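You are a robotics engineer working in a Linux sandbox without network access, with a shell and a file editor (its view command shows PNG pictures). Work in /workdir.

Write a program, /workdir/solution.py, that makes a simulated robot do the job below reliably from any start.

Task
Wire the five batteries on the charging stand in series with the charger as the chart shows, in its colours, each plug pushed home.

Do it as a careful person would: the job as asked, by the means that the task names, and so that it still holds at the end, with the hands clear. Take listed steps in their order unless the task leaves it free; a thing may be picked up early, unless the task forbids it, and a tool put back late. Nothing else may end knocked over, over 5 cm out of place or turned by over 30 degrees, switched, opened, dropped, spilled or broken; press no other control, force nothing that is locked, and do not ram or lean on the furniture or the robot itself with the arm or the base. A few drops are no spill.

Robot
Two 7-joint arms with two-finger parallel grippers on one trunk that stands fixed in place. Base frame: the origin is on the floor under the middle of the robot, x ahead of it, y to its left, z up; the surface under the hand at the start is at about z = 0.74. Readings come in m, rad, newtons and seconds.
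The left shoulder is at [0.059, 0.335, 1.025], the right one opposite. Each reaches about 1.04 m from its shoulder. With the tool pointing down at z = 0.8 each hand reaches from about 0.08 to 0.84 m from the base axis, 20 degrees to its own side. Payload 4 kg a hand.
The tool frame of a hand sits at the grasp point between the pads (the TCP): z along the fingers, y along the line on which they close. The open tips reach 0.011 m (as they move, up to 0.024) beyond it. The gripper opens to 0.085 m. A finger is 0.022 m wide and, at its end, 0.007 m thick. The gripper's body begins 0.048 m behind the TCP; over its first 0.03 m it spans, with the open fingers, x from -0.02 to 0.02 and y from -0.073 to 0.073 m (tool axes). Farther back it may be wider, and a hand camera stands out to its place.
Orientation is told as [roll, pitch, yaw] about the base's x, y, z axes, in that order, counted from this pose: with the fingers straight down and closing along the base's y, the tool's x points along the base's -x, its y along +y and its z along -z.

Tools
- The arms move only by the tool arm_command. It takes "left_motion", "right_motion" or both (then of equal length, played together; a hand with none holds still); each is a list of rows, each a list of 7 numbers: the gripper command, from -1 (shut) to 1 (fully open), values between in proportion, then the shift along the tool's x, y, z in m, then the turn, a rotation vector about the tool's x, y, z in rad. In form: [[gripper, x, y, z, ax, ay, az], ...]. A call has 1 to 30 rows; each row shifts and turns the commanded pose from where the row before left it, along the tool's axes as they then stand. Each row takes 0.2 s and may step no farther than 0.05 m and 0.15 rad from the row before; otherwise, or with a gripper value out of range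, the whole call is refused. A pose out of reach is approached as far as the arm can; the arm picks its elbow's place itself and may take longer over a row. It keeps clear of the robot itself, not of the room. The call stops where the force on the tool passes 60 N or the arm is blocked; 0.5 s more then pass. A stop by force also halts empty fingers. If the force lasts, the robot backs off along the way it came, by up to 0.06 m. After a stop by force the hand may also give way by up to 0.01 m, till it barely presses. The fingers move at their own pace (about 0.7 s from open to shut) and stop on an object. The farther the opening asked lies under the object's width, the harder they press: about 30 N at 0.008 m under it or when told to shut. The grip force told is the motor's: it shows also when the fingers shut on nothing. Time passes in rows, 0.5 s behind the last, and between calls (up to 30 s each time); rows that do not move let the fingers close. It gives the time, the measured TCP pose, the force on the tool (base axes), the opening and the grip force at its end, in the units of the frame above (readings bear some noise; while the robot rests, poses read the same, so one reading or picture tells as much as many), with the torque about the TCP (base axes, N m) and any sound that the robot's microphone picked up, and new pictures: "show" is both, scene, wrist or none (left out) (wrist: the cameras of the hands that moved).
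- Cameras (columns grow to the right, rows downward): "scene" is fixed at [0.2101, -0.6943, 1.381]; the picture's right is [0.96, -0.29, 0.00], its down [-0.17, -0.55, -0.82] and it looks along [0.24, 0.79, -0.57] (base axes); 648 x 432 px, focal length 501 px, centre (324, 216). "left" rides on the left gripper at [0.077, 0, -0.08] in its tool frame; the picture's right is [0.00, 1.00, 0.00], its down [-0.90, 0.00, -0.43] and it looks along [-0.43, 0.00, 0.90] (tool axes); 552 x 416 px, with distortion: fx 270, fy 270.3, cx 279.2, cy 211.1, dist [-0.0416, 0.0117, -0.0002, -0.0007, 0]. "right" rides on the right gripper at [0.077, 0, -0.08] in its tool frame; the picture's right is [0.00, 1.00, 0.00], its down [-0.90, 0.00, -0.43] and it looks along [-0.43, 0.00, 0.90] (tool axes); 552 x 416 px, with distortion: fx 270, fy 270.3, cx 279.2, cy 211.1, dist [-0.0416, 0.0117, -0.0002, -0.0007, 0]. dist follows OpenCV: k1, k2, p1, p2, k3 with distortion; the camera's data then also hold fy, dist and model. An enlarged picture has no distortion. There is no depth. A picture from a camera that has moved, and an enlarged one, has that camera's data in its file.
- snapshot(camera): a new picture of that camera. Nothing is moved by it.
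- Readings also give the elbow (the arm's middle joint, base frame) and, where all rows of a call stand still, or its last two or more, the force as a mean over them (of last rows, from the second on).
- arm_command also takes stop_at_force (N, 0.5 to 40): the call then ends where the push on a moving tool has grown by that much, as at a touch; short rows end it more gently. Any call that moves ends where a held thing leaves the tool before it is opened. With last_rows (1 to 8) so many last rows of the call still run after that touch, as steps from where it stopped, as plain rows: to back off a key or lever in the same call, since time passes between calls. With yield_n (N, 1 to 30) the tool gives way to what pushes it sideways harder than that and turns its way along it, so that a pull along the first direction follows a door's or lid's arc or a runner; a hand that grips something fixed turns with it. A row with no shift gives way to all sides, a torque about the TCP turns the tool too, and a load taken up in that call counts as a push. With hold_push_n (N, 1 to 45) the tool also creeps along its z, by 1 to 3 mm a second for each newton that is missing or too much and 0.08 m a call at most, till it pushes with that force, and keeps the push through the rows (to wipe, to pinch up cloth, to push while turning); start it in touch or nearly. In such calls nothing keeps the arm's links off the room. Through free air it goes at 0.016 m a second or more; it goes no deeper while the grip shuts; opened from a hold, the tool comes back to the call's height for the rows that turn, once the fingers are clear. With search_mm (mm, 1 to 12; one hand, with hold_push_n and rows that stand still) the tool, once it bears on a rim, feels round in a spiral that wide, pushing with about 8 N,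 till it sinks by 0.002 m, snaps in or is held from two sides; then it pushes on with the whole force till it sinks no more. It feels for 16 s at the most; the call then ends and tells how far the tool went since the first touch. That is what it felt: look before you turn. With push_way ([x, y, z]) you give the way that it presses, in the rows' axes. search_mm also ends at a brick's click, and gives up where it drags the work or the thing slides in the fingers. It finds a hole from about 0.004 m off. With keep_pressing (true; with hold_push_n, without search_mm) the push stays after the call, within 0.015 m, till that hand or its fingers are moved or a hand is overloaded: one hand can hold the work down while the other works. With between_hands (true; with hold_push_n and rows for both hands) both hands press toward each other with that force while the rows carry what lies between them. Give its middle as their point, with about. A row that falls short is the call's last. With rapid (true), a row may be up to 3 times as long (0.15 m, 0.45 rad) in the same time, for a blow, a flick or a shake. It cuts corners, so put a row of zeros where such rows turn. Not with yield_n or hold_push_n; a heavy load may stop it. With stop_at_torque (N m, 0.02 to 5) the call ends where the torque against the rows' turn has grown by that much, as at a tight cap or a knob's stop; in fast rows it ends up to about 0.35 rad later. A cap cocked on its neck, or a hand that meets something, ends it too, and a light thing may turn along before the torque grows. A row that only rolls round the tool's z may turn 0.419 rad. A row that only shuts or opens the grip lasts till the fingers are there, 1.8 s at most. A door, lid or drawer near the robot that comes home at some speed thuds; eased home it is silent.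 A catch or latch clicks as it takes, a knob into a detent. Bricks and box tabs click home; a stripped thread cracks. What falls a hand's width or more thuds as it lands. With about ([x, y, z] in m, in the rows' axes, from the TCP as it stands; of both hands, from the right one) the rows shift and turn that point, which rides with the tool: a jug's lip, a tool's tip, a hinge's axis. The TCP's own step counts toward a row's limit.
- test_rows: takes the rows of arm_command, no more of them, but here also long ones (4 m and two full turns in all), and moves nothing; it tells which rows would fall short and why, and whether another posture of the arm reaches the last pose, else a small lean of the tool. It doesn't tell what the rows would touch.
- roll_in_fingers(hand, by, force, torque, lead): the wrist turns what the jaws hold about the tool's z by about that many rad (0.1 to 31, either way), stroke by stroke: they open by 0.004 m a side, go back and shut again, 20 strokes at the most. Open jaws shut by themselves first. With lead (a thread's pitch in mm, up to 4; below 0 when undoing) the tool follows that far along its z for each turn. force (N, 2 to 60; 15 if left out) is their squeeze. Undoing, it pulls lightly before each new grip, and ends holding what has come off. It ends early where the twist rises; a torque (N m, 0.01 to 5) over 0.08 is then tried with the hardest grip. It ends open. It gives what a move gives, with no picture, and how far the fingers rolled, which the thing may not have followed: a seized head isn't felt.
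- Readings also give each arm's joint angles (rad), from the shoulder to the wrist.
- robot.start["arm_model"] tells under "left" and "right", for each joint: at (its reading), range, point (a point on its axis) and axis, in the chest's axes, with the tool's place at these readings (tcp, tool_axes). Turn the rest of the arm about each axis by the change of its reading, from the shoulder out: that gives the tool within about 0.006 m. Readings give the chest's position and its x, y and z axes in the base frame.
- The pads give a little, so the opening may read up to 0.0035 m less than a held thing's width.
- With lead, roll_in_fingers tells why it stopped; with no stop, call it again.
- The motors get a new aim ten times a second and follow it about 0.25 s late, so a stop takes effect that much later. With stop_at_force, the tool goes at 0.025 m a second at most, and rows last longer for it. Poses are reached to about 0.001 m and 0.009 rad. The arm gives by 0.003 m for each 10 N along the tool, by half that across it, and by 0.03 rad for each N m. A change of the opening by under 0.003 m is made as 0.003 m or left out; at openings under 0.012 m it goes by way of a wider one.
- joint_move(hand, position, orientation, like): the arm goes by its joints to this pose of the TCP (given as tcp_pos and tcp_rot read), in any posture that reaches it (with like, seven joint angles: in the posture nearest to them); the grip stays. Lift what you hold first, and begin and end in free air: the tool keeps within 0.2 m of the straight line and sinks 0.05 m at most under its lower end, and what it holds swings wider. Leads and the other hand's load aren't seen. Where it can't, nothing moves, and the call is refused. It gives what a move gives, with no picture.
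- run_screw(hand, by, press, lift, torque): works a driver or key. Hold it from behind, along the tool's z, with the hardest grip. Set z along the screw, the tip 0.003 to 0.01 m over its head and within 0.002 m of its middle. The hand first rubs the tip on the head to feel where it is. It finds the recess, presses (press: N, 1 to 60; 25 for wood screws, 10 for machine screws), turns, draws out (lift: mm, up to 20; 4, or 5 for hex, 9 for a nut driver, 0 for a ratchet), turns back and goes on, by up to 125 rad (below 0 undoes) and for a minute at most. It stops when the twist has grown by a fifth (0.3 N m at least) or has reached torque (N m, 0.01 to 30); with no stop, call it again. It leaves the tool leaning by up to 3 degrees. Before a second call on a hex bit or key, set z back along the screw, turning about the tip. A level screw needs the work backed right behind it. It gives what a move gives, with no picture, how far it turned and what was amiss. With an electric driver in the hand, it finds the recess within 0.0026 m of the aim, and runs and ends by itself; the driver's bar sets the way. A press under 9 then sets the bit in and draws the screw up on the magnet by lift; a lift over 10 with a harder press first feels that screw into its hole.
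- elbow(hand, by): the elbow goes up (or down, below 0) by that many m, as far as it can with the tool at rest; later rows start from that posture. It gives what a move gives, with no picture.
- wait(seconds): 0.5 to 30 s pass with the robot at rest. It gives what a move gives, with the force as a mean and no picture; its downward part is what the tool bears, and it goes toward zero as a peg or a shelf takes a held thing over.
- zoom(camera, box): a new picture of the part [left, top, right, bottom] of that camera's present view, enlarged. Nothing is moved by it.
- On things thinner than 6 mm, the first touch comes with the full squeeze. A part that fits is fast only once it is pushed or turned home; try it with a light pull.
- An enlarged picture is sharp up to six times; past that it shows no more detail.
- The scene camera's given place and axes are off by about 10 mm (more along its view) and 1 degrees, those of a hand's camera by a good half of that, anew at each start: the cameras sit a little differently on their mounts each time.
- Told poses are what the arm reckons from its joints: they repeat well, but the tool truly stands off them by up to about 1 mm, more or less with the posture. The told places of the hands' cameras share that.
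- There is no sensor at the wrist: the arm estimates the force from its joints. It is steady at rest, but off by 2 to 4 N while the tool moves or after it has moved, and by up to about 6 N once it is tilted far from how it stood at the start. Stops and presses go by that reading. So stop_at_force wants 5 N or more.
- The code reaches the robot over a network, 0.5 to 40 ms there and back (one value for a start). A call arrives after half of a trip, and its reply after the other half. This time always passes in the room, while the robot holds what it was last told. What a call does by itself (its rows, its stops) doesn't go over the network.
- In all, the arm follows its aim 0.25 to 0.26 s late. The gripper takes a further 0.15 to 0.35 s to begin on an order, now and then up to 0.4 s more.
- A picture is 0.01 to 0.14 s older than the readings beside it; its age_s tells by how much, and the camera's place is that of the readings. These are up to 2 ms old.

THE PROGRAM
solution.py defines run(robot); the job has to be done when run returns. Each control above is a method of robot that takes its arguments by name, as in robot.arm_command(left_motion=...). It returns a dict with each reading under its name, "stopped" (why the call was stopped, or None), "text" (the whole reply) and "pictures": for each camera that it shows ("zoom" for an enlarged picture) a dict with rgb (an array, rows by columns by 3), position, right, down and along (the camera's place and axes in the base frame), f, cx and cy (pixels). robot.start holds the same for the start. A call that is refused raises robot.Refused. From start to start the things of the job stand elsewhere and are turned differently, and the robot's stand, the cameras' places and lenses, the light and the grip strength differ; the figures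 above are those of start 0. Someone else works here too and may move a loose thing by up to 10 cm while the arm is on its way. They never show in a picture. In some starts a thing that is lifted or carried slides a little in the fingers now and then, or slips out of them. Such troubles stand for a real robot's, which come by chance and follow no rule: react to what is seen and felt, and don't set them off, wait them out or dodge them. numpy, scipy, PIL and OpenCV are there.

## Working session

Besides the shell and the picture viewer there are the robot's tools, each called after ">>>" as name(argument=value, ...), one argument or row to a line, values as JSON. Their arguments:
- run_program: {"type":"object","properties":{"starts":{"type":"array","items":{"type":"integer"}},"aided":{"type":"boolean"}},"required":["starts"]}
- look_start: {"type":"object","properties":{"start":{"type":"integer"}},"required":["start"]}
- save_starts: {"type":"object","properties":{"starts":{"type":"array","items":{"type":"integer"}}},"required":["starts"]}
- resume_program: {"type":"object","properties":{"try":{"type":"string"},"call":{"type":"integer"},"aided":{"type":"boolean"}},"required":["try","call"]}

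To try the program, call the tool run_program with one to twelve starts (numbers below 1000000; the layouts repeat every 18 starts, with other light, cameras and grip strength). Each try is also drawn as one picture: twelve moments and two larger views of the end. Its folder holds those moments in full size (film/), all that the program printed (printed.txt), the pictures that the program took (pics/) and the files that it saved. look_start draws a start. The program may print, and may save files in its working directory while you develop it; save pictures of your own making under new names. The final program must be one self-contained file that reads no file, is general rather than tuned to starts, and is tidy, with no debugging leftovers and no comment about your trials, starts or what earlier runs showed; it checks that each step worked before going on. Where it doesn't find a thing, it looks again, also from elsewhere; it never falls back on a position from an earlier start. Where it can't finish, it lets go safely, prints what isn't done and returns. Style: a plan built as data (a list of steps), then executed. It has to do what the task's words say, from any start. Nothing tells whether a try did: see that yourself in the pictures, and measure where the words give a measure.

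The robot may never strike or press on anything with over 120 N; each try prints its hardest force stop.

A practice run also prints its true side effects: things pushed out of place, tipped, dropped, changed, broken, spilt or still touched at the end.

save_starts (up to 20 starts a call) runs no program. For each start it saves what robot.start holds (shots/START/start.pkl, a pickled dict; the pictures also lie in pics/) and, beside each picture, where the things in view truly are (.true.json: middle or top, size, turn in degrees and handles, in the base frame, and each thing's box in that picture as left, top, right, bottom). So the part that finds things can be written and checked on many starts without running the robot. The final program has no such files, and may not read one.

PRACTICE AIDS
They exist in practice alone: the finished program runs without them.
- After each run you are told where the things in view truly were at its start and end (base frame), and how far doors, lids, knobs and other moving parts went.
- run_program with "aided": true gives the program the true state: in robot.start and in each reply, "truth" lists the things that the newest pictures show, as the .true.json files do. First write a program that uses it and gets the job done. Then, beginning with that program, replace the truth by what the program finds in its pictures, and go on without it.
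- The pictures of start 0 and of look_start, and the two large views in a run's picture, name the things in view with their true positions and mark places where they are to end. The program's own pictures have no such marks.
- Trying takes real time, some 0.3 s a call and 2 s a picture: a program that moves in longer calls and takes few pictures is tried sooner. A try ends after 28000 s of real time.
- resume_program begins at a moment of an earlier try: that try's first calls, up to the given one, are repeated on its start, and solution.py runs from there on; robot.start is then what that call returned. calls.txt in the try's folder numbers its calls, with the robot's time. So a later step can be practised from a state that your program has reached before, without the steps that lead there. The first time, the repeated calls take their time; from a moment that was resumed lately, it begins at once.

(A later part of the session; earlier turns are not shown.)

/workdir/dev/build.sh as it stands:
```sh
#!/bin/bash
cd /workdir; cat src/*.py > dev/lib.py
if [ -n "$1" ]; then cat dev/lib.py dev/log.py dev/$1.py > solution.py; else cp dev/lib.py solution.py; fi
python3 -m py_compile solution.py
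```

```bash
cd /workdir && cat src/60_job.py dev/log.py dev/t2.py dev/off.py
```

```text
# ---------------------------------------------------------------- the plan

@dataclass
class Step:
    """Join two sockets with a lead of this colour, which was last seen at `near` along the stand."""
    colour: str
    sockets: tuple
    near: float = 0.0


def socket_name(stand, index):
    owner = "the charger" if index in (0, 11) else f"battery {(index + 1) // 2}"
    return f"{'plus' if stand.plus[index] else 'minus'} of {owner}"


def chart_steps(stand):
    """The chart: red from the charger's plus to plus of 1, blue from each minus to the next plus,
    black from minus of 5 to the charger's minus."""
    plus = [k for k in range(1, 11) if stand.plus[k]]
    minus = [k for k in range(1, 11) if not stand.plus[k]]
    return ([Step("red", (0, plus[0]))] + [Step("blue", pair) for pair in zip(minus, plus[1:])]
            + [Step("black", (minus[-1], 11))])


def build_plan(stand, scene):
    """The chart's steps, each given a lead, in the order that least covers the leads still to be taken."""
    steps = chart_steps(stand)
    leads = [lead for colour in COLOURS for lead in scene.free_leads(colour)]
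    if [lead.colour for lead in leads] != [step.colour for step in steps]:
        for step in steps:
            step.near = float(SOCKET_Y[list(step.sockets)].mean())
        return steps
    spots = [stand.local(np.array([plug.middle for plug in lead.plugs])) for lead in leads]
    spans = [SOCKET_Y[list(step.sockets)] for step in steps]

    def hindrance(early, step, lead):
        """What the loop of an earlier step costs a lead that goes to a later one."""
        high, low = spans[early]
        under = ramp(np.minimum(high - spots[lead][:, 1], spots[lead][:, 1] - low), -0.035, -0.005) * ramp(spots[lead][:, 0], -0.22, -0.17)
        route = sorted([spots[lead][:, 1].mean(), spans[step].mean()])
        return 3 * under.min() + under.max() + ramp(min(high, route[1]) - max(low, route[0]), 0.0, 0.05)

    table = np.array([[[hindrance(early, step, lead) for lead in range(6)] for step in range(6)] for early in range(6)])
    travel = np.array([[(spot[:, 1].mean() - span.mean()) ** 2 / 0.12 ** 2 for spot in spots] for span in spans])
    taken = ((0, *blues, 5) for blues in itertools.permutations(range(1, 5)))
    share, order = min(itertools.product(taken, itertools.permutations(range(6))), key=lambda option: sum(
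        travel[step, option[0][step]] + table[list(option[1][:n]), step, option[0][step]].sum() for n, step in enumerate(option[1])))
    for step, lead in zip(steps, share):
        step.near = float(spots[lead][:, 1].mean())
    return [steps[k] for k in order]


# ---------------------------------------------------------------- doing it

STANDOFF = 0.026
SURE_MARGIN = 4.0


class Job:
    def __init__(self, robot):
        self.rig = Rig(robot)
        self.stand = None
        self.seated = {}
        self.hand = "right"
        self.white = {}
        self.failures = []

    def use(self, hand):
        """Work on with this hand; the other one makes room."""
        if hand != self.hand:
            self.rig.park(self.hand)
            self.hand = hand
        return hand

    def travel(self, pose, width=FULL_OPENING, still=2):
        """Take the empty hand to a pose, passing above the stand and the leads."""
        rig, hand = self.rig, self.hand
        at, axes = rig.aim[hand]
        safe = self.stand.table + 0.17
        route = [(p + UP * (safe - p[2]), a) for p, a in [(at, axes), pose] if p[2] < safe]
        if angle_between(axes, pose[1]) > 1.5:
            route.insert(int(at[2] < safe), ((at + pose[0]) / 2 * [1, 1, 0] + UP * max(safe, at[2]), tool_axes(0.0, SIDE[hand] * 0.5)))
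        rig.move(hand, *route, pose, width=width, still=still)
        return rig.is_at(hand, pose)

    def look(self, inward, left, height, tilt):
        """A view from a camera at this place over the table."""
        stand, hand = self.stand, self.hand
        for give in np.arange(0.0, 0.6, 0.05):
            axes = tool_axes(tilt + give, stand.yaw + SIDE[hand] * 0.1)
            pose = stand.at(inward - 0.15 * give, left, height - 0.1 * give) - axes @ CAMERA_AT, axes
            if strain(hand, pose) < 0.8:
                break
        self.travel(pose)
        view = read_colours(self.rig.view(hand), stand)
        self.white[hand] = view.white
        return view

    def views_around(self, left, wide=0.11):
        if SIDE[self.hand] * left < -0.06:
            self.use(HANDS[left < 0])
        places = [(-0.15, left + wide, 0.34, -0.25), (-0.27, left, 0.33, -0.08), (-0.15, left - wide, 0.34, -0.25)]
        if self.stand.local(self.rig.aim[self.hand][0])[1] < left:
            places.reverse()
        return [self.look(*place) for place in places]

    def survey(self, left=None):
        """The scene around this place along the stand, or all of it."""
        if left is None:
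            views = [view for side in (SIDE[self.hand], -SIDE[self.hand]) for view in self.views_around(side * 0.19, 0.13)]
            return read_scene(views, self.stand, self.seated, (-0.5, 0.5))
        return read_scene(self.views_around(left), self.stand, self.seated, (left - 0.3, left + 0.3))

    def closer_look(self, scene, lead):
        """The scene again, with more views from nearer and from other sides of a lead that is in doubt."""
        inward, left, _ = self.stand.local(lead.path).mean(0)
        views = scene.views + [self.look(inward + a, left + b, 0.24, tilt) for a, b, tilt in [(-0.07, 0.07, -0.05), (0.02, -0.05, -0.35)]]
        return read_scene(views, self.stand, self.seated, (left - 0.35, left + 0.35))

    def choose(self, step, scene):
        """The next plug to move for this step, its socket and the grasp, or None if no such plug is seen."""
        empty = [k for k in step.sockets if k not in self.seated]
        if len(empty) == 1:
            first = scene.in_socket(next(k for k in step.sockets if k in self.seated))
            lead = scene.lead_of(first)
            options = [(lead.other(first), empty[0], 0.0)] if lead and lead.other(first).socket is None else []
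        else:
            options = []
            for lead in scene.free_leads(step.colour):
                plugs = sorted(lead.plugs, key=lambda plug: -self.stand.local(plug.tail - 0.06 * plug.way)[1])
                lefts = [self.stand.local(plug.middle)[1] for plug in plugs]
                for k, (plug, socket) in enumerate(zip(plugs, step.sockets)):
                    leading = (1 - 2 * k) * (SOCKET_Y[list(step.sockets)].mean() - np.mean(lefts))
                    options.append((plug, socket, 25 * abs(np.mean(lefts) - step.near) - float(np.clip(8 * leading, -0.6, 0.6))))
        ranked = []
        for plug, socket, cost in options:
            for grasp in rank_grasps(self.stand, scene, plug, socket):
                tried = sum(np.linalg.norm(plug.front - place) < 0.012 and (1.0 + (old.hand == grasp.hand) + 2 * (
                    abs(old.tilt - grasp.tilt) < 0.05) + (old.back == grasp.back)) for place, old in self.failures)
                ranked.append((cost + grasp.cost + 0.7 * tried + 0.15 * (grasp.hand != self.hand), plug, socket, grasp))
        return min(ranked, key=lambda option: option[0])[1:] if ranked else None

    def spot_again(self, plug):
        """Look at the plug from just above it; its exact place, if it still lies where it lay."""
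        view = read_colours(self.rig.view(self.hand), self.stand)

        def score(trials):
            ways = heading(trials[:, 2], plug.pitch)
            fronts = np.c_[trials[:, :2], np.full(len(trials), plug.middle[2])] + ways * BARREL_LENGTH / 2
            return plug_scores([view], plug.colour, fronts, ways, 0.0014)[0] - 8 * np.linalg.norm(trials[:, :2] - plug.middle[:2], axis=1)

        best, value = climb(score, [*plug.middle[:2], plug.yaw], [0.0015, 0.0015, 0.05])
        if value < min(0.45, plug.score - 0.25) or np.linalg.norm(best[:2] - plug.middle[:2]) > 0.005:
            raise Trouble("the plug is no longer where it was seen")
        way = heading(best[2], plug.pitch)
        return Plug(plug.colour, np.r_[best[:2], plug.middle[2]] + way * BARREL_LENGTH / 2, way, value)

    def let_go(self):
        """Open the fingers a little and draw them back the way they came."""
        rig, hand = self.rig, self.hand
        rig.move(hand, width=max(0.023, rig.width[hand]))
        at, axes = rig.aim[hand]
        rig.move(hand, (at - 0.07 * axes[:, 2], axes), step=0.024)

    def holds(self):
        return 0.0105 < self.rig.opening(self.hand) < 0.0165

    def take(self, plug, grasp):
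        """Grip the plug and lift it; gives its place in the tool's frame."""
        rig, stand, hand = self.rig, self.stand, self.use(grasp.hand)
        at, axes = grasp.pose(stand, plug)
        if not self.travel((at - 0.075 * axes[:, 2], axes), grasp.width):
            raise Trouble("the hand does not get above the plug")
        plug = self.spot_again(plug)
        at, axes = grasp.pose(stand, plug)
        rig.move(hand, (at - 0.022 * axes[:, 2], axes), step=0.02)
        rig.move(hand, (at, axes), step=0.004, stop_at_force=8)
        if not rig.is_at(hand, (at, axes), 0.005):
            self.let_go()
            raise Trouble("the fingers do not get down beside the plug")
        rig.move(hand, width=0.0)
        held = in_tool(rig.pose(hand), plug)
        held.front[1] = 0.0
        if not 0.008 < rig.opening(hand) < 0.022:
            self.let_go()
            raise Trouble("the fingers did not shut on the plug")
        lifted = at - 0.03 * axes[:, 2]
        top = max(stand.table + CARRY_HEIGHT + at[2] - plug.middle[2], lifted[2])
        rig.move(hand, (lifted, axes), (np.r_[lifted[:2], top], axes), step=0.015)
        if rig.opening(hand) < 0.008:
            self.let_go()
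            raise Trouble("the plug slipped out of the fingers")
        return held

    def carry(self, pose):
        """Take the held plug over the other leads to above a pose, then down to it."""
        rig, hand = self.rig, self.hand
        at, axes = rig.aim[hand]
        height = max(self.stand.table + CARRY_HEIGHT + GRASP_DEPTH, pose[0][2])
        route = [(np.r_[at[:2], height], axes)] if at[2] < height - 0.01 else []
        rig.move(hand, *route, (np.r_[pose[0][:2], height], pose[1]), pose, step=0.022, still=3)
        if rig.opening(hand) < 0.008:
            raise Trouble("the plug slipped out of the fingers")
        if not rig.is_at(hand, pose):
            raise Trouble("the hand does not get there with the plug")

    def lay_down(self, scene, plug, held, socket):
        """Put the held plug on a clear part of the table, so that it can be taken anew."""
        rig, hand = self.rig, self.hand
        pose = resting_place(self.stand, scene, plug, held, hand, socket)
        try:
            if pose and rig.opening(hand) > 0.003:
                self.carry((pose[0] + 0.015 * UP, pose[1]))
                rig.move(hand, pose, step=0.004, stop_at_force=7)
        finally:
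            self.let_go()

    def measure(self, held, socket):
        """From in front of the socket: where the plug sits in the fingers, and where the hole is."""
        stand, hand = self.stand, self.hand
        view = read_colours(self.rig.view(hand, HELD_BOX), stand, self.white[hand])
        seen = see_held(view, held)
        hole, match = find_mark(view, stand, stand.socket(socket), "rim", 0.003)
        return seen, hole if match > 0.55 else stand.socket(socket)

    def depth(self, held, hole):
        """How far the held plug's pin is in its socket."""
        return float((in_room(self.rig.pose(self.hand), held).front - hole) @ self.stand.inward) + PIN_LENGTH

    def insert(self, held, socket):
        """Push the held plug into the socket; tells whether it was heard to snap home."""
        rig, stand, hand = self.rig, self.stand, self.hand

        def pose_at(depth):
            return pose_for(held, hole + (depth - PIN_LENGTH) * stand.inward, stand.yaw)

        hole = stand.socket(socket)
        self.carry(pose_at(-STANDOFF))
        seen, hole = self.measure(held, socket)
        rig.move(hand, pose_at(-0.003), step=0.012, still=1)
        rig.move(hand, pose_at(0.018), step=0.003, stop_at_force=11, pressing=True)
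        if self.depth(held, hole) < 0.006:
            rig.move(hand, pose_at(-STANDOFF), step=0.012)
            raise Trouble("the pin did not find the hole")
        for reach in (0.028, 0.032, 0.036, 0.040):
            rig.move(hand, pose_at(reach), step=0.004, pressing=True)
            snapped = "snap" in rig.heard
            if snapped or self.depth(held, hole) > PIN_LENGTH + 0.003 or -rig.force(hand) @ stand.inward > 30:
                break
        rig.move(hand, rig.pose(hand), step=0.008, pressing=True)
        self.let_go()
        return snapped

    def move_plug(self, scene, plug, socket, grasp):
        held = self.take(plug, grasp)
        try:
            if not grasp.direct or not self.holds():
                raise Trouble("the plug has to be taken anew")
            self.insert(held, socket)
        except Trouble:
            self.lay_down(scene, plug, held, socket)
            raise
        self.seated[socket] = plug.colour

    def wire(self, step):
        """Carry out one step of the plan."""
        middle = float(SOCKET_Y[list(step.sockets)].mean())
        lost = False
        for _ in range(12):
            missing = [k for k in step.sockets if k not in self.seated]
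            if not missing:
                return
            scene = self.survey(None if lost else (middle + step.near) / 2 if len(missing) == 2 else middle)
            choice = self.choose(step, scene)
            if choice and scene.lead_of(choice[0]).margin < SURE_MARGIN:
                scene = self.closer_look(scene, scene.lead_of(choice[0]))
                choice = self.choose(step, scene)
            lost = choice is None
            if choice:
                try:
                    self.move_plug(scene, *choice)
                except Trouble as trouble:
                    print(f"{step.colour} lead: {trouble}; trying again")
                    self.failures.append((choice[0].front, choice[2]))
        raise Trouble("gave up")

    def do(self):
        self.stand = find_stand(self.rig)
        for step in build_plan(self.stand, self.survey()):
            try:
                self.wire(step)
            except Trouble as trouble:
                print(trouble)
        self.rig.park(self.hand)


def run(robot):
    Job(robot).do()
# ---- dev logging
import pickle, time
np.set_printoptions(precision=4,suppress=True,linewidth=170)
LOG=[]; TAG=['']
_view=Rig.view
def view(self,hand,box=None):
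    pic=self.picture(hand,box)
    v=View(pic,hand,self.mount_error[hand],self.pose(hand),self.opening(hand))
    v.n=len(LOG)
    LOG.append(dict(tag=TAG[0],args=(pic,hand,self.mount_error[hand].copy(),self.pose(hand),self.opening(hand)),box=box,time=self.reading['time']))
    return v
Rig.view=view
import traceback
def _f(p): return '%s%s(%.3f,%.3f,%.3f y%d p%d s%.2f)'%(p.colour[:3],'' if p.socket is None else '@%d'%p.socket,*p.front,np.degrees(p.yaw),np.degrees(p.pitch),p.score)
EX={'scenes':[],'held':[]}; JOB=[None]; LINES=[]; NCALL=[0]
def P(*a):
    LINES.append('[%5.0fs c%d v%d] '%(JOB[0].rig.reading['time'],NCALL[0],len(LOG))+' '.join(map(str,a)))
_print=print
def print(*a): P('PRINT',*a); _print(*a)
def wrapf(owner,name,before=None,after=None):
    f=owner[name] if isinstance(owner,dict) else getattr(owner,name)
    def g(*a,**k):
        if before: before(*a,**k)
        t=time.process_time(); r=f(*a,**k)
        if after: after(r,time.process_time()-t,*a,**k)
        return r
    owner.__setitem__(name,g) if isinstance(owner,dict) else setattr(owner,name,g)
G=globals()
def _scene(r,t,views,stand,seated,span):
    EX['scenes'].append(dict(views=[v.n for v in views],seated=dict(seated),span=span))
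    P('scene%d'%(len(EX['scenes'])-1),'%.1fs'%t,' | '.join(_f(l.plugs[0])+'-'+_f(l.plugs[1])+' m%.0f'%l.margin for l in r.leads),'LONE',[_f(p) for p in r.plugs if not r.lead_of(p)])
wrapf(G,'read_scene',after=_scene)
wrapf(G,'build_plan',after=lambda r,t,*a:P('plan %.1fs'%t,[(s.colour,s.sockets,round(s.near,2)) for s in r]))
wrapf(G,'find_stand',after=lambda r,t,*a:(EX.update(stand=(r.middle,r.yaw,r.plus)),P('stand',r.middle,round(r.yaw,4))))
def _held(r,t,view,held):
    EX['held'].append(dict(view=view.n,white=view.white,held=(held.colour,held.front,held.way)))
    P('held%d'%(len(EX['held'])-1),held.colour,'dtip',np.round((r.front+.018*r.way-held.front-.018*held.way)*1e3,1),'dtilt %.3f dyaw %.3f score %.2f'%(hold_tilt(r)-hold_tilt(held),r.way[1],r.score))
wrapf(G,'see_held',after=_held)
wrapf(Job,'measure',after=lambda r,t,s,held,k:P('hole',k,np.round((r[1]-s.stand.socket(k))*1e3,1)))
wrapf(Job,'move_plug',before=lambda s,sc,p,k,g:P('MOVE',_f(p),'->',k,g.hand,'tilt %.2f back %.3f w %.3f sh %.4f rev %d dir %d cost %.2f'%(g.tilt,g.back,g.width,g.shift,g.reverse,g.direct,g.cost)))
wrapf(Job,'spot_again',after=lambda r,t,s,p:P('again',np.round((r.front-p.front)*1e3,1),'%.2f %.2f'%(r.yaw-p.yaw,r.score)))
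wrapf(Job,'insert',after=lambda r,t,*a:P('inserted snap',r))
def _mv(r,t,s,h,*poses,**k):
    off=poses and not s.is_at(h,poses[-1])
    if k.get('pressing') or not r or off or s.heard or k.get('width')==0 or 'hold_push_n' in k:
        P('  mv',h[0],'err',np.round((s.pose(h)[0]-(poses[-1][0] if poses else s.aim[h][0]))*1e3,1),'F',s.force(h),'op',s.opening(h),'gf',s.reading[h+'_grasp_force'],(s.reading['stopped'] or '')[:70],s.heard,s.reading[h+'_joint angles'] if off and not k.get('pressing') else '')
wrapf(Rig,'move',after=_mv)
class Count:
    def __init__(s,r): s._r=r; s.start=r.start; s.Refused=r.Refused
    def __getattr__(s,n):
        f=getattr(s._r,n)
        def g(*a,**k): NCALL[0]+=1; return f(*a,**k)
        return g
def run(robot):
    t=time.time()
    JOB[0]=Job(Count(robot))
    try: JOB[0].do()
    except Exception: P(traceback.format_exc()); _print(traceback.format_exc()[-600:])
    finally:
        P('real',round(time.time()-t)); _print('seated',len(JOB[0].seated),'real',round(time.time()-t))
        open('log.txt','w').write('\n'.join(LINES)+'\n'); pickle.dump((LOG,EX),open('log.pkl','wb'))
import sys,pickle,time,json,glob; sys.path.insert(0,'/workdir/dev')
exec(''.join(open(f).read() for f in sorted(glob.glob('/workdir/src/*.py'))))
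np.set_printoptions(precision=4,suppress=True,linewidth=170)
def load(run):
    L,ex=pickle.load(open(f'/workdir/runs/{run}/log.pkl','rb'))
    return L,Stand(*ex['stand']),ex
def mk(l,stand,white=None): return read_colours(View(*l['args']),stand,white)
BGR={'red':(255,160,0),'blue':(0,255,255),'black':(255,0,255)}
def draw(v,plugs=(),paths=(),s=1):
    im=cv2.resize(v.rgb,None,fx=s,fy=s,interpolation=cv2.INTER_CUBIC)
    P=lambda p:((v.project(np.array(p))+.5)*s-.5).round().astype(np.int32)
    for i,p in enumerate(paths): cv2.polylines(im,[P(p)],False,[(0,255,0),(255,255,0),(255,0,255),(255,255,255),(255,128,0),(0,0,0)][i%6],1)
    for p in plugs:
        a=unit(np.cross(p.way,p.front-v.position))
        out=[p.front+p.way*x+a*y for x,y in[(-.038,.003),(-.028,.004),(-.028,.007),(0,.007),(0,.003),(.015,.003),(.018,.001),(.018,-.001),(.015,-.003),(0,-.003),(0,-.007),(-.028,-.007),(-.028,-.004),(-.038,-.003)]]
        cv2.polylines(im,[P(out)],True,BGR[p.colour],1)
        cv2.putText(im,'%.2f'%p.score,tuple(map(int,P(p.front+p.way*.03))),0,.4,(0,0,0),1)
    return im
def grid(ims,cols,f='/workdir/pics/m.png'):
    h=max(i.shape[0] for i in ims);w=max(i.shape[1] for i in ims)
    M=np.zeros((h*((len(ims)+cols-1)//cols),w*cols,3),np.uint8)
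    for k,i in enumerate(ims): M[k//cols*h:k//cols*h+i.shape[0],k%cols*w:k%cols*w+i.shape[1]]=i
    cv2.imwrite(f,M[...,::-1])
def showmaps(v):
    m=v.maps; im=np.dstack([m['red'][...,0]+m['red'][...,1],m['black'][...,0]+m['red'][...,1],m['blue'][...,0]])
    im+=.15*(1-m['red'][...,3:])+.15*(1-m['black'][...,3:])
    return (np.clip(im,0,1)*255).astype(np.uint8)
```

```bash
cd /workdir && dev/build.sh t2
```

```text
(no output)
```

>>> run_program(
  starts=[0,2],
)

```text
start 0: the program ran to its end; ended at 517 s after 327 calls; force stops 0; side effects: none; picture: runs/009_start0/film.png
truly, at the start (base frame, m): red lead middle [0.326, 0.207, 0.743]; red plug middle [0.42, 0.239, 0.747], turned -81.0 degrees; red plug middle [0.424, 0.21, 0.747], turned -77.0 degrees; blue lead middle [0.262, 0.2, 0.745]; blue plug middle [0.344, 0.258, 0.747], turned -66.0 degrees; blue plug middle [0.362, 0.211, 0.747], turned -73.0 degrees; blue lead middle [0.392, 0.082, 0.743]; blue plug middle [0.491, 0.098, 0.747], turned -93.0 degrees; blue plug middle [0.488, 0.056, 0.747], turned -93.0 degrees; blue lead middle [0.319, -0.042, 0.743]; blue plug middle [0.408, 0.003, 0.747], turned -74.0 degrees; blue plug middle [0.419, -0.038, 0.747], turned -78.0 degrees; blue lead middle [0.318, -0.215, 0.743]; blue plug middle [0.418, -0.22, 0.747], turned -105.0 degrees; blue plug middle [0.407, -0.26, 0.747], turned -105.0 degrees; black lead middle [0.29, -0.159, 0.746]
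truly, at the end (base frame, m): red lead middle [0.435, 0.278, 0.787]; red plug middle [0.529, 0.32, 0.802], turned -90.0 degrees; red plug middle [0.53, 0.234, 0.802], turned -90.0 degrees; blue lead middle [0.495, 0.213, 0.82]; blue plug middle [0.529, 0.198, 0.802], turned -91.0 degrees; blue plug middle [0.53, 0.146, 0.802], turned -91.0 degrees; blue lead middle [0.435, 0.064, 0.785]; blue plug middle [0.529, 0.11, 0.802], turned -90.0 degrees; blue plug middle [0.53, 0.022, 0.802], turned -90.0 degrees; blue lead middle [0.435, 0.015, 0.786]; blue plug middle [0.53, 0.058, 0.802], turned -90.0 degrees; blue lead middle [0.431, -0.11, 0.787]; blue plug middle [0.525, -0.067, 0.802], turned -89.0 degrees; blue plug middle [0.526, -0.154, 0.802], turned -90.0 degrees; black lead middle [0.52, -0.135, 0.802]; black plug middle [0.529, -0.24, 0.802], turned 88.0 degrees
blue lead: the pin did not find the hole; trying again
seated 12 real 557

start 2: the program ran to its end; ended at 844 s after 521 calls; force stops 0; side effects: none; picture: runs/009_start2/film.png
truly, at the start (base frame, m): red lead middle [0.365, 0.01, 0.743]; red plug middle [0.454, 0.054, 0.747], turned -76.0 degrees; red plug middle [0.464, 0.013, 0.747], turned -76.0 degrees; blue lead middle [0.413, 0.177, 0.743]; blue plug middle [0.509, 0.149, 0.747], turned -119.0 degrees; blue plug middle [0.488, 0.112, 0.747], turned -119.0 degrees; blue lead middle [0.364, -0.08, 0.746]; blue plug middle [0.443, -0.034, 0.749], turned 130.0 degrees; blue plug middle [0.46, -0.059, 0.747], turned 96.0 degrees; blue lead middle [0.424, -0.146, 0.743]; blue plug middle [0.524, -0.149, 0.747], turned -101.0 degrees; blue plug middle [0.514, -0.188, 0.747], turned -104.0 degrees; blue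 lead middle [0.36, -0.404, 0.746]; blue plug middle [0.456, -0.407, 0.747], turned 95.0 degrees; blue plug middle [0.449, -0.435, 0.749], turned 61.0 degrees; black lead middle [0.417, -0.294, 0.743]
truly, at the end (base frame, m): red lead middle [0.366, 0.009, 0.743]; red plug middle [0.457, 0.051, 0.747], turned -75.0 degrees; red plug middle [0.465, 0.013, 0.747], turned -76.0 degrees; blue lead middle [0.484, 0.02, 0.785]; blue plug middle [0.579, 0.048, 0.802], turned -91.0 degrees; blue plug middle [0.58, -0.004, 0.802], turned -90.0 degrees; blue lead middle [0.496, -0.077, 0.809]; blue plug middle [0.58, -0.128, 0.802], turned 90.0 degrees; blue plug middle [0.58, -0.04, 0.802], turned -90.0 degrees; blue lead middle [0.49, -0.164, 0.795]; blue plug middle [0.575, -0.093, 0.802], turned -89.0 degrees; blue plug middle [0.58, -0.18, 0.802], turned -90.0 degrees; blue lead middle [0.48, -0.2, 0.781]; blue plug middle [0.549, -0.253, 0.751], turned 75.0 degrees; blue plug middle [0.579, -0.216, 0.802], turned 89.0 degrees; black lead middle [0.488, -0.332, 0.782]
gave up
blue lead: the fingers do not get down beside the plug; trying again
blue lead: the plug slipped out of the fingers; trying again
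blue lead: the fingers do not get down beside the plug; trying again
blue lead: the fingers do not get down beside the plug; trying again
blue lead: the fingers do not get down beside the plug; trying again
blue lead: the fingers do not get down beside the plug; trying again
blue lead: the fingers do not get down beside the plug; trying again
blue lead: the fingers do not get down beside the plug; trying again
blue lead: the fingers do not get down beside the plug; trying again
blue lead: the fingers do not get down beside the plug; trying again
gave up
seated 9 real 872
```

```bash
cd /workdir && cut -c1-330 runs/009_start0/log.txt
```

```text
[   30s c24 v11] stand [0.5402 0.0401 0.8022] 0.0026
[   48s c37 v17] scene0 11.1s red(0.434,0.212,0.747 y13 p0 s0.87)-red(0.429,0.241,0.747 y9 p-2 s0.86) m40 | blu(0.499,0.056,0.747 y-3 p0 s0.87)-blu(0.501,0.098,0.747 y-2 p-1 s0.86) m43 | blu(0.371,0.214,0.747 y16 p-2 s0.85)-blu(0.353,0.262,0.747 y24 p-2 s0.85) m42 | blu(0.418,0.006,0.747 y16 p0 s0.85)-blu(0.429,-0.036,0.747 y11 
[   48s c37 v17] plan 1.0s [('blue', (2, 3), 0.19), ('blue', (4, 6), 0.04), ('blue', (5, 7), -0.06), ('black', (9, 11), -0.16), ('blue', (8, 10), -0.28), ('red', (0, 1), 0.18)]
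[   65s c43 v20] scene1 5.3s red(0.429,0.241,0.747 y9 p-2 s0.85)-red(0.434,0.212,0.747 y12 p-1 s0.83) m41 | blu(0.417,0.006,0.747 y16 p-1 s0.84)-blu(0.429,-0.036,0.747 y10 p-2 s0.82) m35 | blu(0.371,0.214,0.747 y16 p-2 s0.83)-blu(0.353,0.262,0.747 y24 p-1 s0.83) m42 | blu(0.498,0.056,0.747 y-3 p-1 s0.83)-blu(0.501,0.098,0.747 y-
[   65s c43 v20] MOVE blu(0.371,0.214,0.747 y16 p-2 s0.83) -> 3 left tilt 0.15 back 0.017 w 0.021 sh -0.0015 rev 0 dir 1 cost 0.59
[   73s c45 v21] again [0.2 0.3 0. ] 0.01 0.82
[   78s c48 v21]   mv l err [ 0.3 -0.7  0.1] F [ 1.  -0.5  3.5] op 0.014 gf 30.3   
[   82s c51 v22] held0 blue dtip [-0.3  0.5  0.3] dtilt 0.005 dyaw 0.016 score 0.68
[   82s c51 v22] hole 3 [-0.   0.  -0.2]
[   86s c53 v22]   mv l err [-6.  -0.3 -0.1] F [0.2 0.  0.2] op 0.0137 gf 29.6 stopped in row 7 (left hand): the force on the tool changed by as much  
[   87s c54 v22]   mv l err [-13.5  -0.6  -0.5] F [-23.8   1.6   7.4] op 0.014 gf 29.8   
[   88s c55 v22]   mv l err [-8.9 -0.5 -0.8] F [-14.9   0.    0.7] op 0.014 gf 29.1  heard: snap 
[   89s c56 v22]   mv l err [-0.1 -0.1  0.1] F [-1.  -1.7 -1.4] op 0.014 gf 29.7   
[   91s c58 v22] inserted snap True
[   97s c64 v25] scene2 6.8s red(0.433,0.211,0.747 y11 p-2 s0.85)-red(0.429,0.241,0.747 y10 p-3 s0.85) m41 | blu@3(0.540,0.146,0.802 y0 p0 s1.00)-blu(0.359,0.282,0.747 y91 p-3 s0.79) m24 | blu(0.429,-0.036,0.747 y11 p-1 s0.85)-blu(0.417,0.006,0.747 y15 p-1 s0.84) m35 | blu(0.499,0.056,0.747 y-3 p-3 s0.82)-blu(0.501,0.098,0.747 y
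[   97s c64 v25] MOVE blu(0.359,0.282,0.747 y91 p-3 s0.79) -> 2 left tilt 0.24 back 0.017 w 0.024 sh 0.0000 rev 0 dir 1 cost -0.05
[  108s c66 v26] again [0.2 0.8 0. ] 0.01 0.79
[  112s c69 v26]   mv l err [-0.1 -0.3  0.3] F [ 1.2  0.  -1.2] op 0.0137 gf 30.2   
[  117s c72 v27] held1 blue dtip [-0.5  0.3 -0.4] dtilt -0.019 dyaw 0.011 score 0.56
[  117s c72 v27] hole 2 [ 0.  -0.1 -0.2]
[  121s c74 v27]   mv l err [-4.5 -0.2  0. ] F [-8.8  0.1  2.9] op 0.0137 gf 29.8   
[  122s c75 v27]   mv l err [-11.2  -0.2  -1.1] F [-21.   -0.1   5.8] op 0.0137 gf 29.5   
[  123s c76 v27]   mv l err [-13.5  -0.2  -1.3] F [-25.6   0.6   6.5] op 0.0137 gf 30.0   
[  124s c77 v27]   mv l err [-15.2  -0.3  -2.1] F [-26.6   1.1   4.9] op 0.0137 gf 30.3   
[  124s c78 v27]   mv l err [-14.9  -0.2  -2.2] F [-26.7   1.2   4.9] op 0.0137 gf 29.1  heard: snap 
[  125s c79 v27]   mv l err [0.1 0.  0.2] F [-2.1  0.7 -0.1] op 0.0137 gf 29.7   
[  128s c81 v27] inserted snap True
[  133s c87 v30] scene3 6.9s red(0.429,0.241,0.747 y10 p-2 s0.87)-red(0.426,0.207,0.788 y12 p-5 s0.48) m30 | blu@3(0.540,0.146,0.802 y0 p0 s1.00)-blu@2(0.540,0.198,0.802 y0 p0 s1.00) m42 | blu(0.417,0.006,0.747 y15 p-2 s0.83)-blu(0.429,-0.036,0.747 y11 p-1 s0.82) m34 | blu(0.500,0.098,0.747 y-2 p-1 s0.81)-blu(0.499,0.056,0.747 y
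[  133s c87 v30] MOVE blu(0.499,0.056,0.747 y-2 p-2 s0.79) -> 6 left tilt 0.26 back 0.017 w 0.024 sh 0.0000 rev 0 dir 1 cost 0.01
[  143s c89 v31] again [-0.3 -0.2  0. ] -0.02 0.82
[  147s c92 v31]   mv l err [-0.  -0.2  0. ] F [-0.6 -0.7  0.1] op 0.014 gf 29.4   
[  151s c95 v32] held2 blue dtip [-2.6 -0.3  1.1] dtilt -0.040 dyaw 0.000 score 0.58
[  151s c95 v32] hole 6 [ 0.  -0.1 -0.5]
[  154s c97 v32]   mv l err [-6.3 -0.1  0.3] F [ 1.4 -1.  -1.3] op 0.014 gf 29.7 stopped in row 7 (left hand): the force on the tool changed by as much  
[  156s c98 v32]   mv l err [-11.7  -0.5  -1.4] F [-19.5   3.    4.2] op 0.014 gf 29.8   
[  156s c99 v32]   mv l err [-9.1 -0.6 -1.6] F [-13.6   2.8   1.5] op 0.014 gf 29.7  heard: snap 
[  157s c100 v32]   mv l err [0. 0. 0.] F [ 0.8  0.5 -1.4] op 0.014 gf 30.1   
[  160s c102 v32] inserted snap True
[  165s c108 v35] scene4 7.8s red(0.429,0.240,0.748 y9 p-1 s0.87)-red(0.433,0.211,0.748 y11 p-3 s0.73) m14 | blu@3(0.540,0.146,0.802 y0 p0 s1.00)-blu@2(0.540,0.198,0.802 y0 p0 s1.00) m41 | blu@6(0.540,0.022,0.802 y0 p0 s1.00)-blu(0.505,0.106,0.747 y26 p-1 s0.78) m43 | blu(0.429,-0.036,0.747 y11 p-1 s0.82)-blu(0.417,0.006,0.747 y
[  165s c108 v35] MOVE blu(0.505,0.106,0.747 y26 p-1 s0.78) -> 4 left tilt 0.27 back 0.017 w 0.024 sh 0.0000 rev 0 dir 1 cost 0.00
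[  176s c110 v36] again [0.1 0.2 0. ] 0.01 0.82
[  180s c113 v36]   mv l err [-0.   0.1  0.1] F [ 0.9  0.  -1. ] op 0.0137 gf 29.6   
[  184s c116 v37] held3 blue dtip [-1.2  0.4  0. ] dtilt -0.032 dyaw 0.015 score 0.57
[  184s c116 v37] hole 4 [-0.   0.  -0.2]
[  187s c118 v37]   mv l err [-6.2 -0.3 -0.6] F [-11.    0.7   0.4] op 0.0137 gf 29.9   
[  188s c119 v37]   mv l err [-13.4  -0.5  -1. ] F [-23.9   1.4   4.6] op 0.0137 gf 29.6   
[  190s c120 v37]   mv l err [-15.1  -0.6  -1.5] F [-26.7   2.    6.3] op 0.0137 gf 29.8   
[  190s c121 v37]   mv l err [-11.9  -0.5  -1.8] F [-20.6   1.3   3.1] op 0.0137 gf 29.6  heard: snap 
[  191s c122 v37]   mv l err [0.  0.1 0.1] F [-0.3 -0.4 -0.1] op 0.0137 gf 30.0   
[  194s c124 v37] inserted snap True
[  199s c130 v40] scene5 6.7s blu@3(0.540,0.146,0.802 y0 p0 s1.00)-blu@2(0.540,0.198,0.802 y0 p0 s1.00) m25 | blu@6(0.540,0.022,0.802 y0 p0 s1.00)-blu@4(0.540,0.110,0.802 y0 p0 s1.00) m25 | blu(0.429,-0.036,0.747 y11 p-1 s0.82)-blu(0.417,0.006,0.747 y16 p-1 s0.82) m43 | blu(0.428,-0.222,0.747 y-15 p-1 s0.82)-blu(0.417,-0.262,0.7
[  199s c130 v40] MOVE blu(0.417,0.006,0.747 y16 p-1 s0.82) -> 5 left tilt 0.27 back 0.017 w 0.024 sh 0.0000 rev 0 dir 1 cost -0.00
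[  209s c132 v41] again [0.5 0.  0. ] 0.00 0.79
[  213s c135 v41]   mv l err [ 0.  -0.1 -0.2] F [ 1.2 -1.3 -0.7] op 0.014 gf 29.8   
[  218s c138 v42] held4 blue dtip [-1.4  0.5  0.1] dtilt -0.026 dyaw 0.017 score 0.57
[  218s c138 v42] hole 5 [ 0.  -0.1 -0.2]
[  221s c140 v42]   mv l err [-4.6 -0.4 -0. ] F [-9.2  0.4  2.7] op 0.014 gf 29.9   
[  222s c141 v42]   mv l err [-11.1  -0.4  -1.4] F [-18.9   1.7   3.4] op 0.014 gf 29.8   
[  223s c142 v42]   mv l err [-9.9 -0.2 -1.5] F [-16.8   1.9   1.9] op 0.014 gf 29.2  heard: snap 
[  224s c143 v42]   mv l err [0. 0. 0.] F [-0.6 -0.9 -1.4] op 0.014 gf 30.2   
[  226s c145 v42] inserted snap True
[  232s c151 v45] scene6 5.3s blu@3(0.540,0.146,0.802 y0 p0 s1.00)-blu@2(0.540,0.198,0.802 y0 p0 s1.00) m21 | blu@6(0.540,0.022,0.802 y0 p0 s1.00)-blu@4(0.540,0.110,0.802 y0 p0 s1.00) m3 | blu@5(0.540,0.058,0.802 y0 p0 s1.00)-blu(0.454,-0.059,0.747 y-56 p-2 s0.81) m3 | blu(0.428,-0.221,0.747 y-14 p-1 s0.81)-blu(0.417,-0.262,0.74
[  242s c155 v47] scene7 6.4s blu@3(0.540,0.146,0.802 y0 p0 s1.00)-blu@2(0.540,0.198,0.802 y0 p0 s1.00) m25 | blu@6(0.540,0.022,0.802 y0 p0 s1.00)-blu@4(0.540,0.110,0.802 y0 p0 s1.00) m14 | blu@5(0.540,0.058,0.802 y0 p0 s1.00)-blu(0.454,-0.059,0.747 y-56 p-2 s0.86) m14 | blu(0.428,-0.221,0.747 y-15 p-1 s0.85)-blu(0.416,-0.262,0.
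[  242s c155 v47] MOVE blu(0.454,-0.059,0.747 y-56 p-2 s0.86) -> 7 left tilt 0.25 back 0.017 w 0.024 sh 0.0000 rev 0 dir 1 cost 0.02
[  252s c157 v48] again [ 0.  -0.6  0. ] -0.00 0.81
[  256s c160 v48]   mv l err [-0.2 -0.1 -0.1] F [ 0.6  0.6 -1. ] op 0.014 gf 29.5   
[  261s c163 v49] held5 blue dtip [-2.4 -0.3  0.4] dtilt -0.045 dyaw 0.000 score 0.60
[  261s c163 v49] hole 7 [ 0.  -0.3 -0.1]
[  264s c165 v49]   mv l err [-6.7 -0.1 -0.5] F [ 0.4  0.9 -1.8] op 0.014 gf 30.0 stopped in row 7 (left hand): the force on the tool changed by as much  
[  266s c166 v49]   mv l err [-11.9  -0.3  -1.2] F [-19.    5.3   3.4] op 0.014 gf 29.4   
[  267s c167 v49]   mv l err [-10.7  -0.4  -1.3] F [-17.1   4.2   2.9] op 0.014 gf 29.6  heard: snap 
[  268s c168 v49]   mv l err [-0.1 -0.1  0. ] F [-0.1 -0.4 -1.4] op 0.014 gf 29.2   
[  270s c170 v49] inserted snap True
[  281s c177 v52] scene8 3.1s blu@6(0.540,0.022,0.802 y0 p0 s1.00)-blu@7(0.540,-0.030,0.802 y0 p0 s1.00) m5 | blu@4(0.540,0.110,0.802 y0 p0 s1.00)-blu@5(0.540,0.058,0.802 y0 p0 s1.00) m5 | blu(0.428,-0.222,0.747 y-14 p-1 s0.79)-blu(0.418,-0.263,0.747 y-14 p0 s0.78) m41 | bla(0.377,-0.097,0.747 y44 p0 s0.82)-bla(0.391,-0.140,0.74
[  281s c177 v52] MOVE bla(0.377,-0.097,0.747 y44 p0 s0.82) -> 11 right tilt 0.20 back 0.017 w 0.024 sh 0.0000 rev 0 dir 1 cost 0.02
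[  287s c179 v53] again [-0.3 -0.2  0. ] 0.01 0.85
[  291s c182 v53]   mv r err [ 0.3  0.1 -0.1] F [-0.8 -0.7 -0.4] op 0.014 gf 30.0   
[  296s c185 v54] held6 black dtip [-1.  -0.3 -0.4] dtilt 0.007 dyaw -0.000 score 0.52
[  296s c185 v54] hole 11 [-0.   0.2 -0.7]
[  300s c187 v54]   mv r err [-6.4  0.6  0.8] F [ 0.9  0.  -2.9] op 0.0137 gf 29.6 stopped in row 8 (right hand): the force on the tool changed by as muc  
[  302s c188 v54]   mv r err [-13.4   0.1  -0.6] F [-23.4   0.3   4.5] op 0.0137 gf 30.1   
[  302s c189 v54]   mv r err [-14.9   0.3  -1.5] F [-26.1  -1.    4.1] op 0.0137 gf 29.5   
[  303s c190 v54]   mv r err [-13.    0.3  -2.4] F [-24.5  -1.4   1.9] op 0.0137 gf 30.3  heard: snap 
[  304s c191 v54]   mv r err [ 0.  -0.1  0.1] F [-3.4  0.7 -2. ] op 0.0137 gf 29.8   
[  306s c193 v54] inserted snap True
[  312s c199 v57] scene9 3.4s blu@6(0.540,0.022,0.802 y0 p0 s1.00)-blu@7(0.540,-0.030,0.802 y0 p0 s1.00) m3 | blu@4(0.540,0.110,0.802 y0 p0 s1.00)-blu@5(0.540,0.058,0.802 y0 p0 s1.00) m3 | blu(0.428,-0.222,0.747 y-14 p0 s0.79)-blu(0.417,-0.262,0.747 y-13 p0 s0.79) m42 | bla@11(0.541,-0.240,0.802 y0 p0 s1.00)-bla(0.415,-0.112,0.7
[  312s c199 v57] MOVE bla(0.415,-0.112,0.747 y75 p-1 s0.82) -> 9 left tilt 0.27 back 0.017 w 0.024 sh 0.0000 rev 0 dir 1 cost 0.22
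[  324s c202 v58] again [-0.5  0.5  0. ] 0.01 0.79
[  329s c205 v58]   mv l err [ 0.6  0.  -0.1] F [ 1.8  0.3 -0.3] op 0.014 gf 29.2   
[  334s c208 v59] held7 black dtip [ 3.8  0.6 -1.5] dtilt -0.068 dyaw 0.014 score 0.49
[  334s c208 v59] hole 9 [ 0.  -0.2 -0.5]
[  338s c210 v59]   mv l err [-5.8 -0.5  0.3] F [ 1.1 -1.2 -1.4] op 0.014 gf 30.2 stopped in row 7 (left hand): the force on the tool changed by as much  
[  339s c211 v59]   mv l err [-14.   -0.2   0.1] F [-20.8   5.3   5.3] op 0.014 gf 29.8   
[  340s c212 v59]   mv l err [-16.8  -0.4  -0.3] F [-24.1   6.1   6.6] op 0.014 gf 29.6   
[  341s c213 v59]   mv l err [-13.   -0.5  -1. ] F [-18.    5.5   2.3] op 0.0137 gf 29.4  heard: snap 
[  342s c214 v59]   mv l err [0.  0.3 0.1] F [ 0.  -0.3 -0.7] op 0.0137 gf 30.2   
[  344s c216 v59] inserted snap True
[  354s c223 v62] scene10 4.3s blu@6(0.540,0.022,0.802 y0 p0 s1.00)-blu@7(0.540,-0.030,0.802 y0 p0 s1.00) m5 | blu@4(0.540,0.110,0.802 y0 p0 s1.00)-blu@5(0.540,0.058,0.802 y0 p0 s1.00) m5 | blu(0.428,-0.222,0.747 y-14 p0 s0.79)-blu(0.418,-0.262,0.747 y-14 p-1 s0.78) m42 | bla@11(0.541,-0.240,0.802 y0 p0 s1.00)-bla@9(0.541,-0.118
[  354s c223 v62] MOVE blu(0.428,-0.222,0.747 y-14 p0 s0.79) -> 8 right tilt 0.28 back 0.017 w 0.024 sh 0.0000 rev 0 dir 1 cost 0.55
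[  361s c225 v63] again [-0.3  0.2  0. ] -0.01 0.76
[  365s c227 v63]   mv r err [-0.3  0.6  1.7] F [ 2.9 -1.3  2.6] op 0.0245 gf 0.4 stopped in row 6 (right hand): the force on the tool changed by as muc  
[  366s c228 v63]   mv r err [0.4 0.6 0.8] F [ 1.9 -1.2  3.8] op 0.014 gf 29.8   
[  371s c231 v64] held8 blue dtip [-0.3 -2.7  2.2] dtilt 0.024 dyaw -0.012 score 0.46
[  371s c231 v64] hole 8 [ 0.  -0.3 -0.6]
[  375s c233 v64]   mv r err [-11.9   1.3  -1.1] F [-1.7 -3.9 -0.3] op 0.0137 gf 30.2 stopped in row 8 (right hand): the force on the tool changed by as muc  
[  383s c238 v64] PRINT blue lead: the pin did not find the hole; trying again
[  389s c244 v67] scene11 3.8s blu@6(0.540,0.022,0.802 y0 p0 s1.00)-blu@7(0.540,-0.030,0.802 y0 p0 s1.00) m3 | blu@4(0.540,0.110,0.802 y0 p0 s1.00)-blu@5(0.540,0.058,0.802 y0 p0 s1.00) m3 | blu(0.471,-0.067,0.747 y0 p-1 s0.80)-blu(0.416,-0.215,0.747 y-52 p-2 s0.78) m43 | bla@11(0.541,-0.240,0.802 y0 p0 s1.00)-bla@9(0.541,-0.118,
[  389s c244 v67] MOVE blu(0.471,-0.067,0.747 y0 p-1 s0.80) -> 8 right tilt 0.39 back 0.017 w 0.024 sh 0.0000 rev 0 dir 1 cost 0.11
[  395s c246 v68] again [ 0.2 -0.2  0. ] -0.02 0.77
[  400s c249 v68]   mv r err [0.5 0.2 0.2] F [-0.4 -2.2 -1.2] op 0.014 gf 30.3   
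[  403s c252 v69] held9 blue dtip [-2.7  0.5 -2.2] dtilt -0.126 dyaw -0.004 score 0.41
[  403s c252 v69] hole 8 [0. 0. 0.]
[  407s c254 v69]   mv r err [-6.6  0.4 -0.3] F [-3.8 -1.3 -2.4] op 0.014 gf 29.7 stopped in row 8 (right hand): the force on the tool changed by as muc  
[  409s c255 v69]   mv r err [-10.5   0.1  -0.9] F [-19.6  -2.5   2.4] op 0.014 gf 29.7   
[  410s c256 v69]   mv r err [-12.4   0.4  -1.2] F [-22.4  -3.4   1.8] op 0.014 gf 29.2   
[  410s c257 v69]   mv r err [-13.7   0.3  -1.8] F [-24.8  -5.1   2.3] op 0.014 gf 29.6   
[  411s c258 v69]   mv r err [-0.1 -0.2  0.1] F [-0.2  0.1 -3.7] op 0.014 gf 30.2   
[  414s c260 v69] inserted snap False
[  420s c266 v72] scene12 4.9s blu@6(0.540,0.022,0.802 y0 p0 s1.00)-blu@4(0.540,0.110,0.802 y0 p0 s1.00) m2 | blu@5(0.540,0.058,0.802 y0 p0 s1.00)-blu@7(0.540,-0.030,0.802 y0 p0 s1.00) m2 | blu@8(0.540,-0.066,0.802 y0 p0 s1.00)-blu(0.415,-0.215,0.747 y-73 p-1 s0.77) m26 | bla@11(0.541,-0.240,0.802 y0 p0 s1.00)-bla@9(0.541,-0.118
[  420s c266 v72] MOVE blu(0.415,-0.215,0.747 y-73 p-1 s0.77) -> 10 right tilt 0.27 back 0.017 w 0.024 sh 0.0000 rev 0 dir 1 cost -0.06
[  428s c268 v73] again [-0.3  0.9  0. ] 0.00 0.78
[  432s c271 v73]   mv r err [ 0.1 -0.2  0.1] F [-1.4 -0.6 -2.5] op 0.014 gf 30.0   
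[  437s c274 v74] held10 blue dtip [-1.1 -0.4  0.3] dtilt -0.020 dyaw -0.000 score 0.55
[  437s c274 v74] hole 10 [ 0.  -0.1 -0.5]
[  441s c276 v74]   mv r err [-7.   0.3  0. ] F [-3.  -0.9 -0.4] op 0.014 gf 29.5 stopped in row 7 (right hand): the force on the tool changed by as muc  
[  442s c277 v74]   mv r err [-10.    0.4  -1.6] F [-17.9  -1.2   0. ] op 0.014 gf 29.7   
[  443s c278 v74]   mv r err [-12.6   0.4  -1.4] F [-22.9  -2.2   2.4] op 0.014 gf 29.8   
[  444s c279 v74]   mv r err [-16.2   0.4  -1.3] F [-30.7  -3.    5.8] op 0.014 gf 30.0   
[  445s c280 v74]   mv r err [-0.6 -0.2 -0.2] F [-3.1 -1.  -0.3] op 0.014 gf 29.9   
[  448s c282 v74] inserted snap False
[  450s c283 v74]   mv r err [-2.5 -0.2 -2.2] F [ 0.3  0.4 -0.4] op 0.0851 gf 0.0   [-0.737, 0.086, -0.227, 1.67, 0.01, 1.384, 3.047]
[  456s c289 v77] scene13 6.1s red(0.429,0.241,0.747 y9 p-2 s0.84)-red(0.434,0.211,0.747 y11 p-1 s0.82) m42 | blu@3(0.540,0.146,0.802 y0 p0 s1.00)-blu@2(0.540,0.198,0.802 y0 p0 s1.00) m24 | blu@6(0.540,0.022,0.802 y0 p0 s1.00)-blu@7(0.540,-0.030,0.802 y0 p0 s1.00) m3 | blu@4(0.540,0.110,0.802 y0 p0 s1.00)-blu@5(0.540,0.058,0.802
[  456s c289 v77] MOVE red(0.429,0.241,0.747 y9 p-2 s0.84) -> 0 left tilt 0.17 back 0.017 w 0.024 sh 0.0000 rev 0 dir 1 cost 0.02
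[  464s c291 v78] again [0.3 0.1 0. ] -0.01 0.86
[  468s c294 v78]   mv l err [ 0.  -0.1  0.2] F [ 0.6 -0.4  0.6] op 0.014 gf 29.4   
[  473s c297 v79] held11 red dtip [-0.7  0.2  0.6] dtilt -0.013 dyaw 0.005 score 0.70
[  473s c297 v79] hole 0 [ 0.  -0.5  0.1]
[  476s c299 v79]   mv l err [-5.4 -0.4 -0.6] F [-7.9 -0.3  0.4] op 0.014 gf 30.1   
[  477s c300 v79]   mv l err [-11.6  -0.5  -1.4] F [-18.9   1.1   4.9] op 0.014 gf 29.7   
[  478s c301 v79]   mv l err [-13.2  -0.5  -1.8] F [-21.4   0.8   4.7] op 0.014 gf 29.5   
[  479s c302 v79]   mv l err [-11.1  -0.2  -2.5] F [-18.    0.7   2.3] op 0.014 gf 29.6  heard: snap 
[  480s c303 v79]   mv l err [0.  0.1 0. ] F [ 0.4  0.9 -1.5] op 0.014 gf 29.8   
[  482s c305 v79] inserted snap True
[  488s c311 v82] scene14 4.9s red@0(0.539,0.321,0.802 y0 p0 s1.00)-red(0.449,0.198,0.747 y-57 p-1 s0.78) m42 | blu@3(0.540,0.146,0.802 y0 p0 s1.00)-blu@2(0.540,0.198,0.802 y0 p0 s1.00) m15 | blu@6(0.540,0.022,0.802 y0 p0 s1.00)-blu@4(0.540,0.110,0.802 y0 p0 s1.00) m0 | blu@5(0.540,0.058,0.802 y0 p0 s1.00)-blu(0.533,0.100,0.747 
[  488s c311 v82] MOVE red(0.449,0.198,0.747 y-57 p-1 s0.78) -> 1 left tilt 0.28 back 0.017 w 0.024 sh 0.0000 rev 0 dir 1 cost 0.60
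[  496s c313 v83] again [-1.1 -0.1  0. ] 0.00 0.81
[  500s c316 v83]   mv l err [ 0.3  0.5 -0. ] F [ 0.   0.  -0.5] op 0.014 gf 29.7   
[  505s c319 v84] held12 red dtip [-2.8  0.4  0.7] dtilt -0.019 dyaw 0.011 score 0.57
[  505s c319 v84] hole 1 [ 0.  -0.1 -0.4]
[  509s c321 v84]   mv l err [-6.8 -0.3 -0.2] F [-1.3 -0.7 -0.5] op 0.014 gf 29.9 stopped in row 8 (left hand): the force on the tool changed by as much  
[  511s c322 v84]   mv l err [-11.2  -0.2  -1.5] F [-21.1   0.5   4.7] op 0.014 gf 30.4   
[  512s c323 v84]   mv l err [-11.2  -0.3  -1.7] F [-21.4   1.2   5.6] op 0.014 gf 30.0  heard: snap 
[  512s c324 v84]   mv l err [0.  0.1 0.2] F [-2.1  0.5  0.8] op 0.014 gf 30.2   
[  515s c326 v84] inserted snap True
[  517s c327 v84] real 557
```

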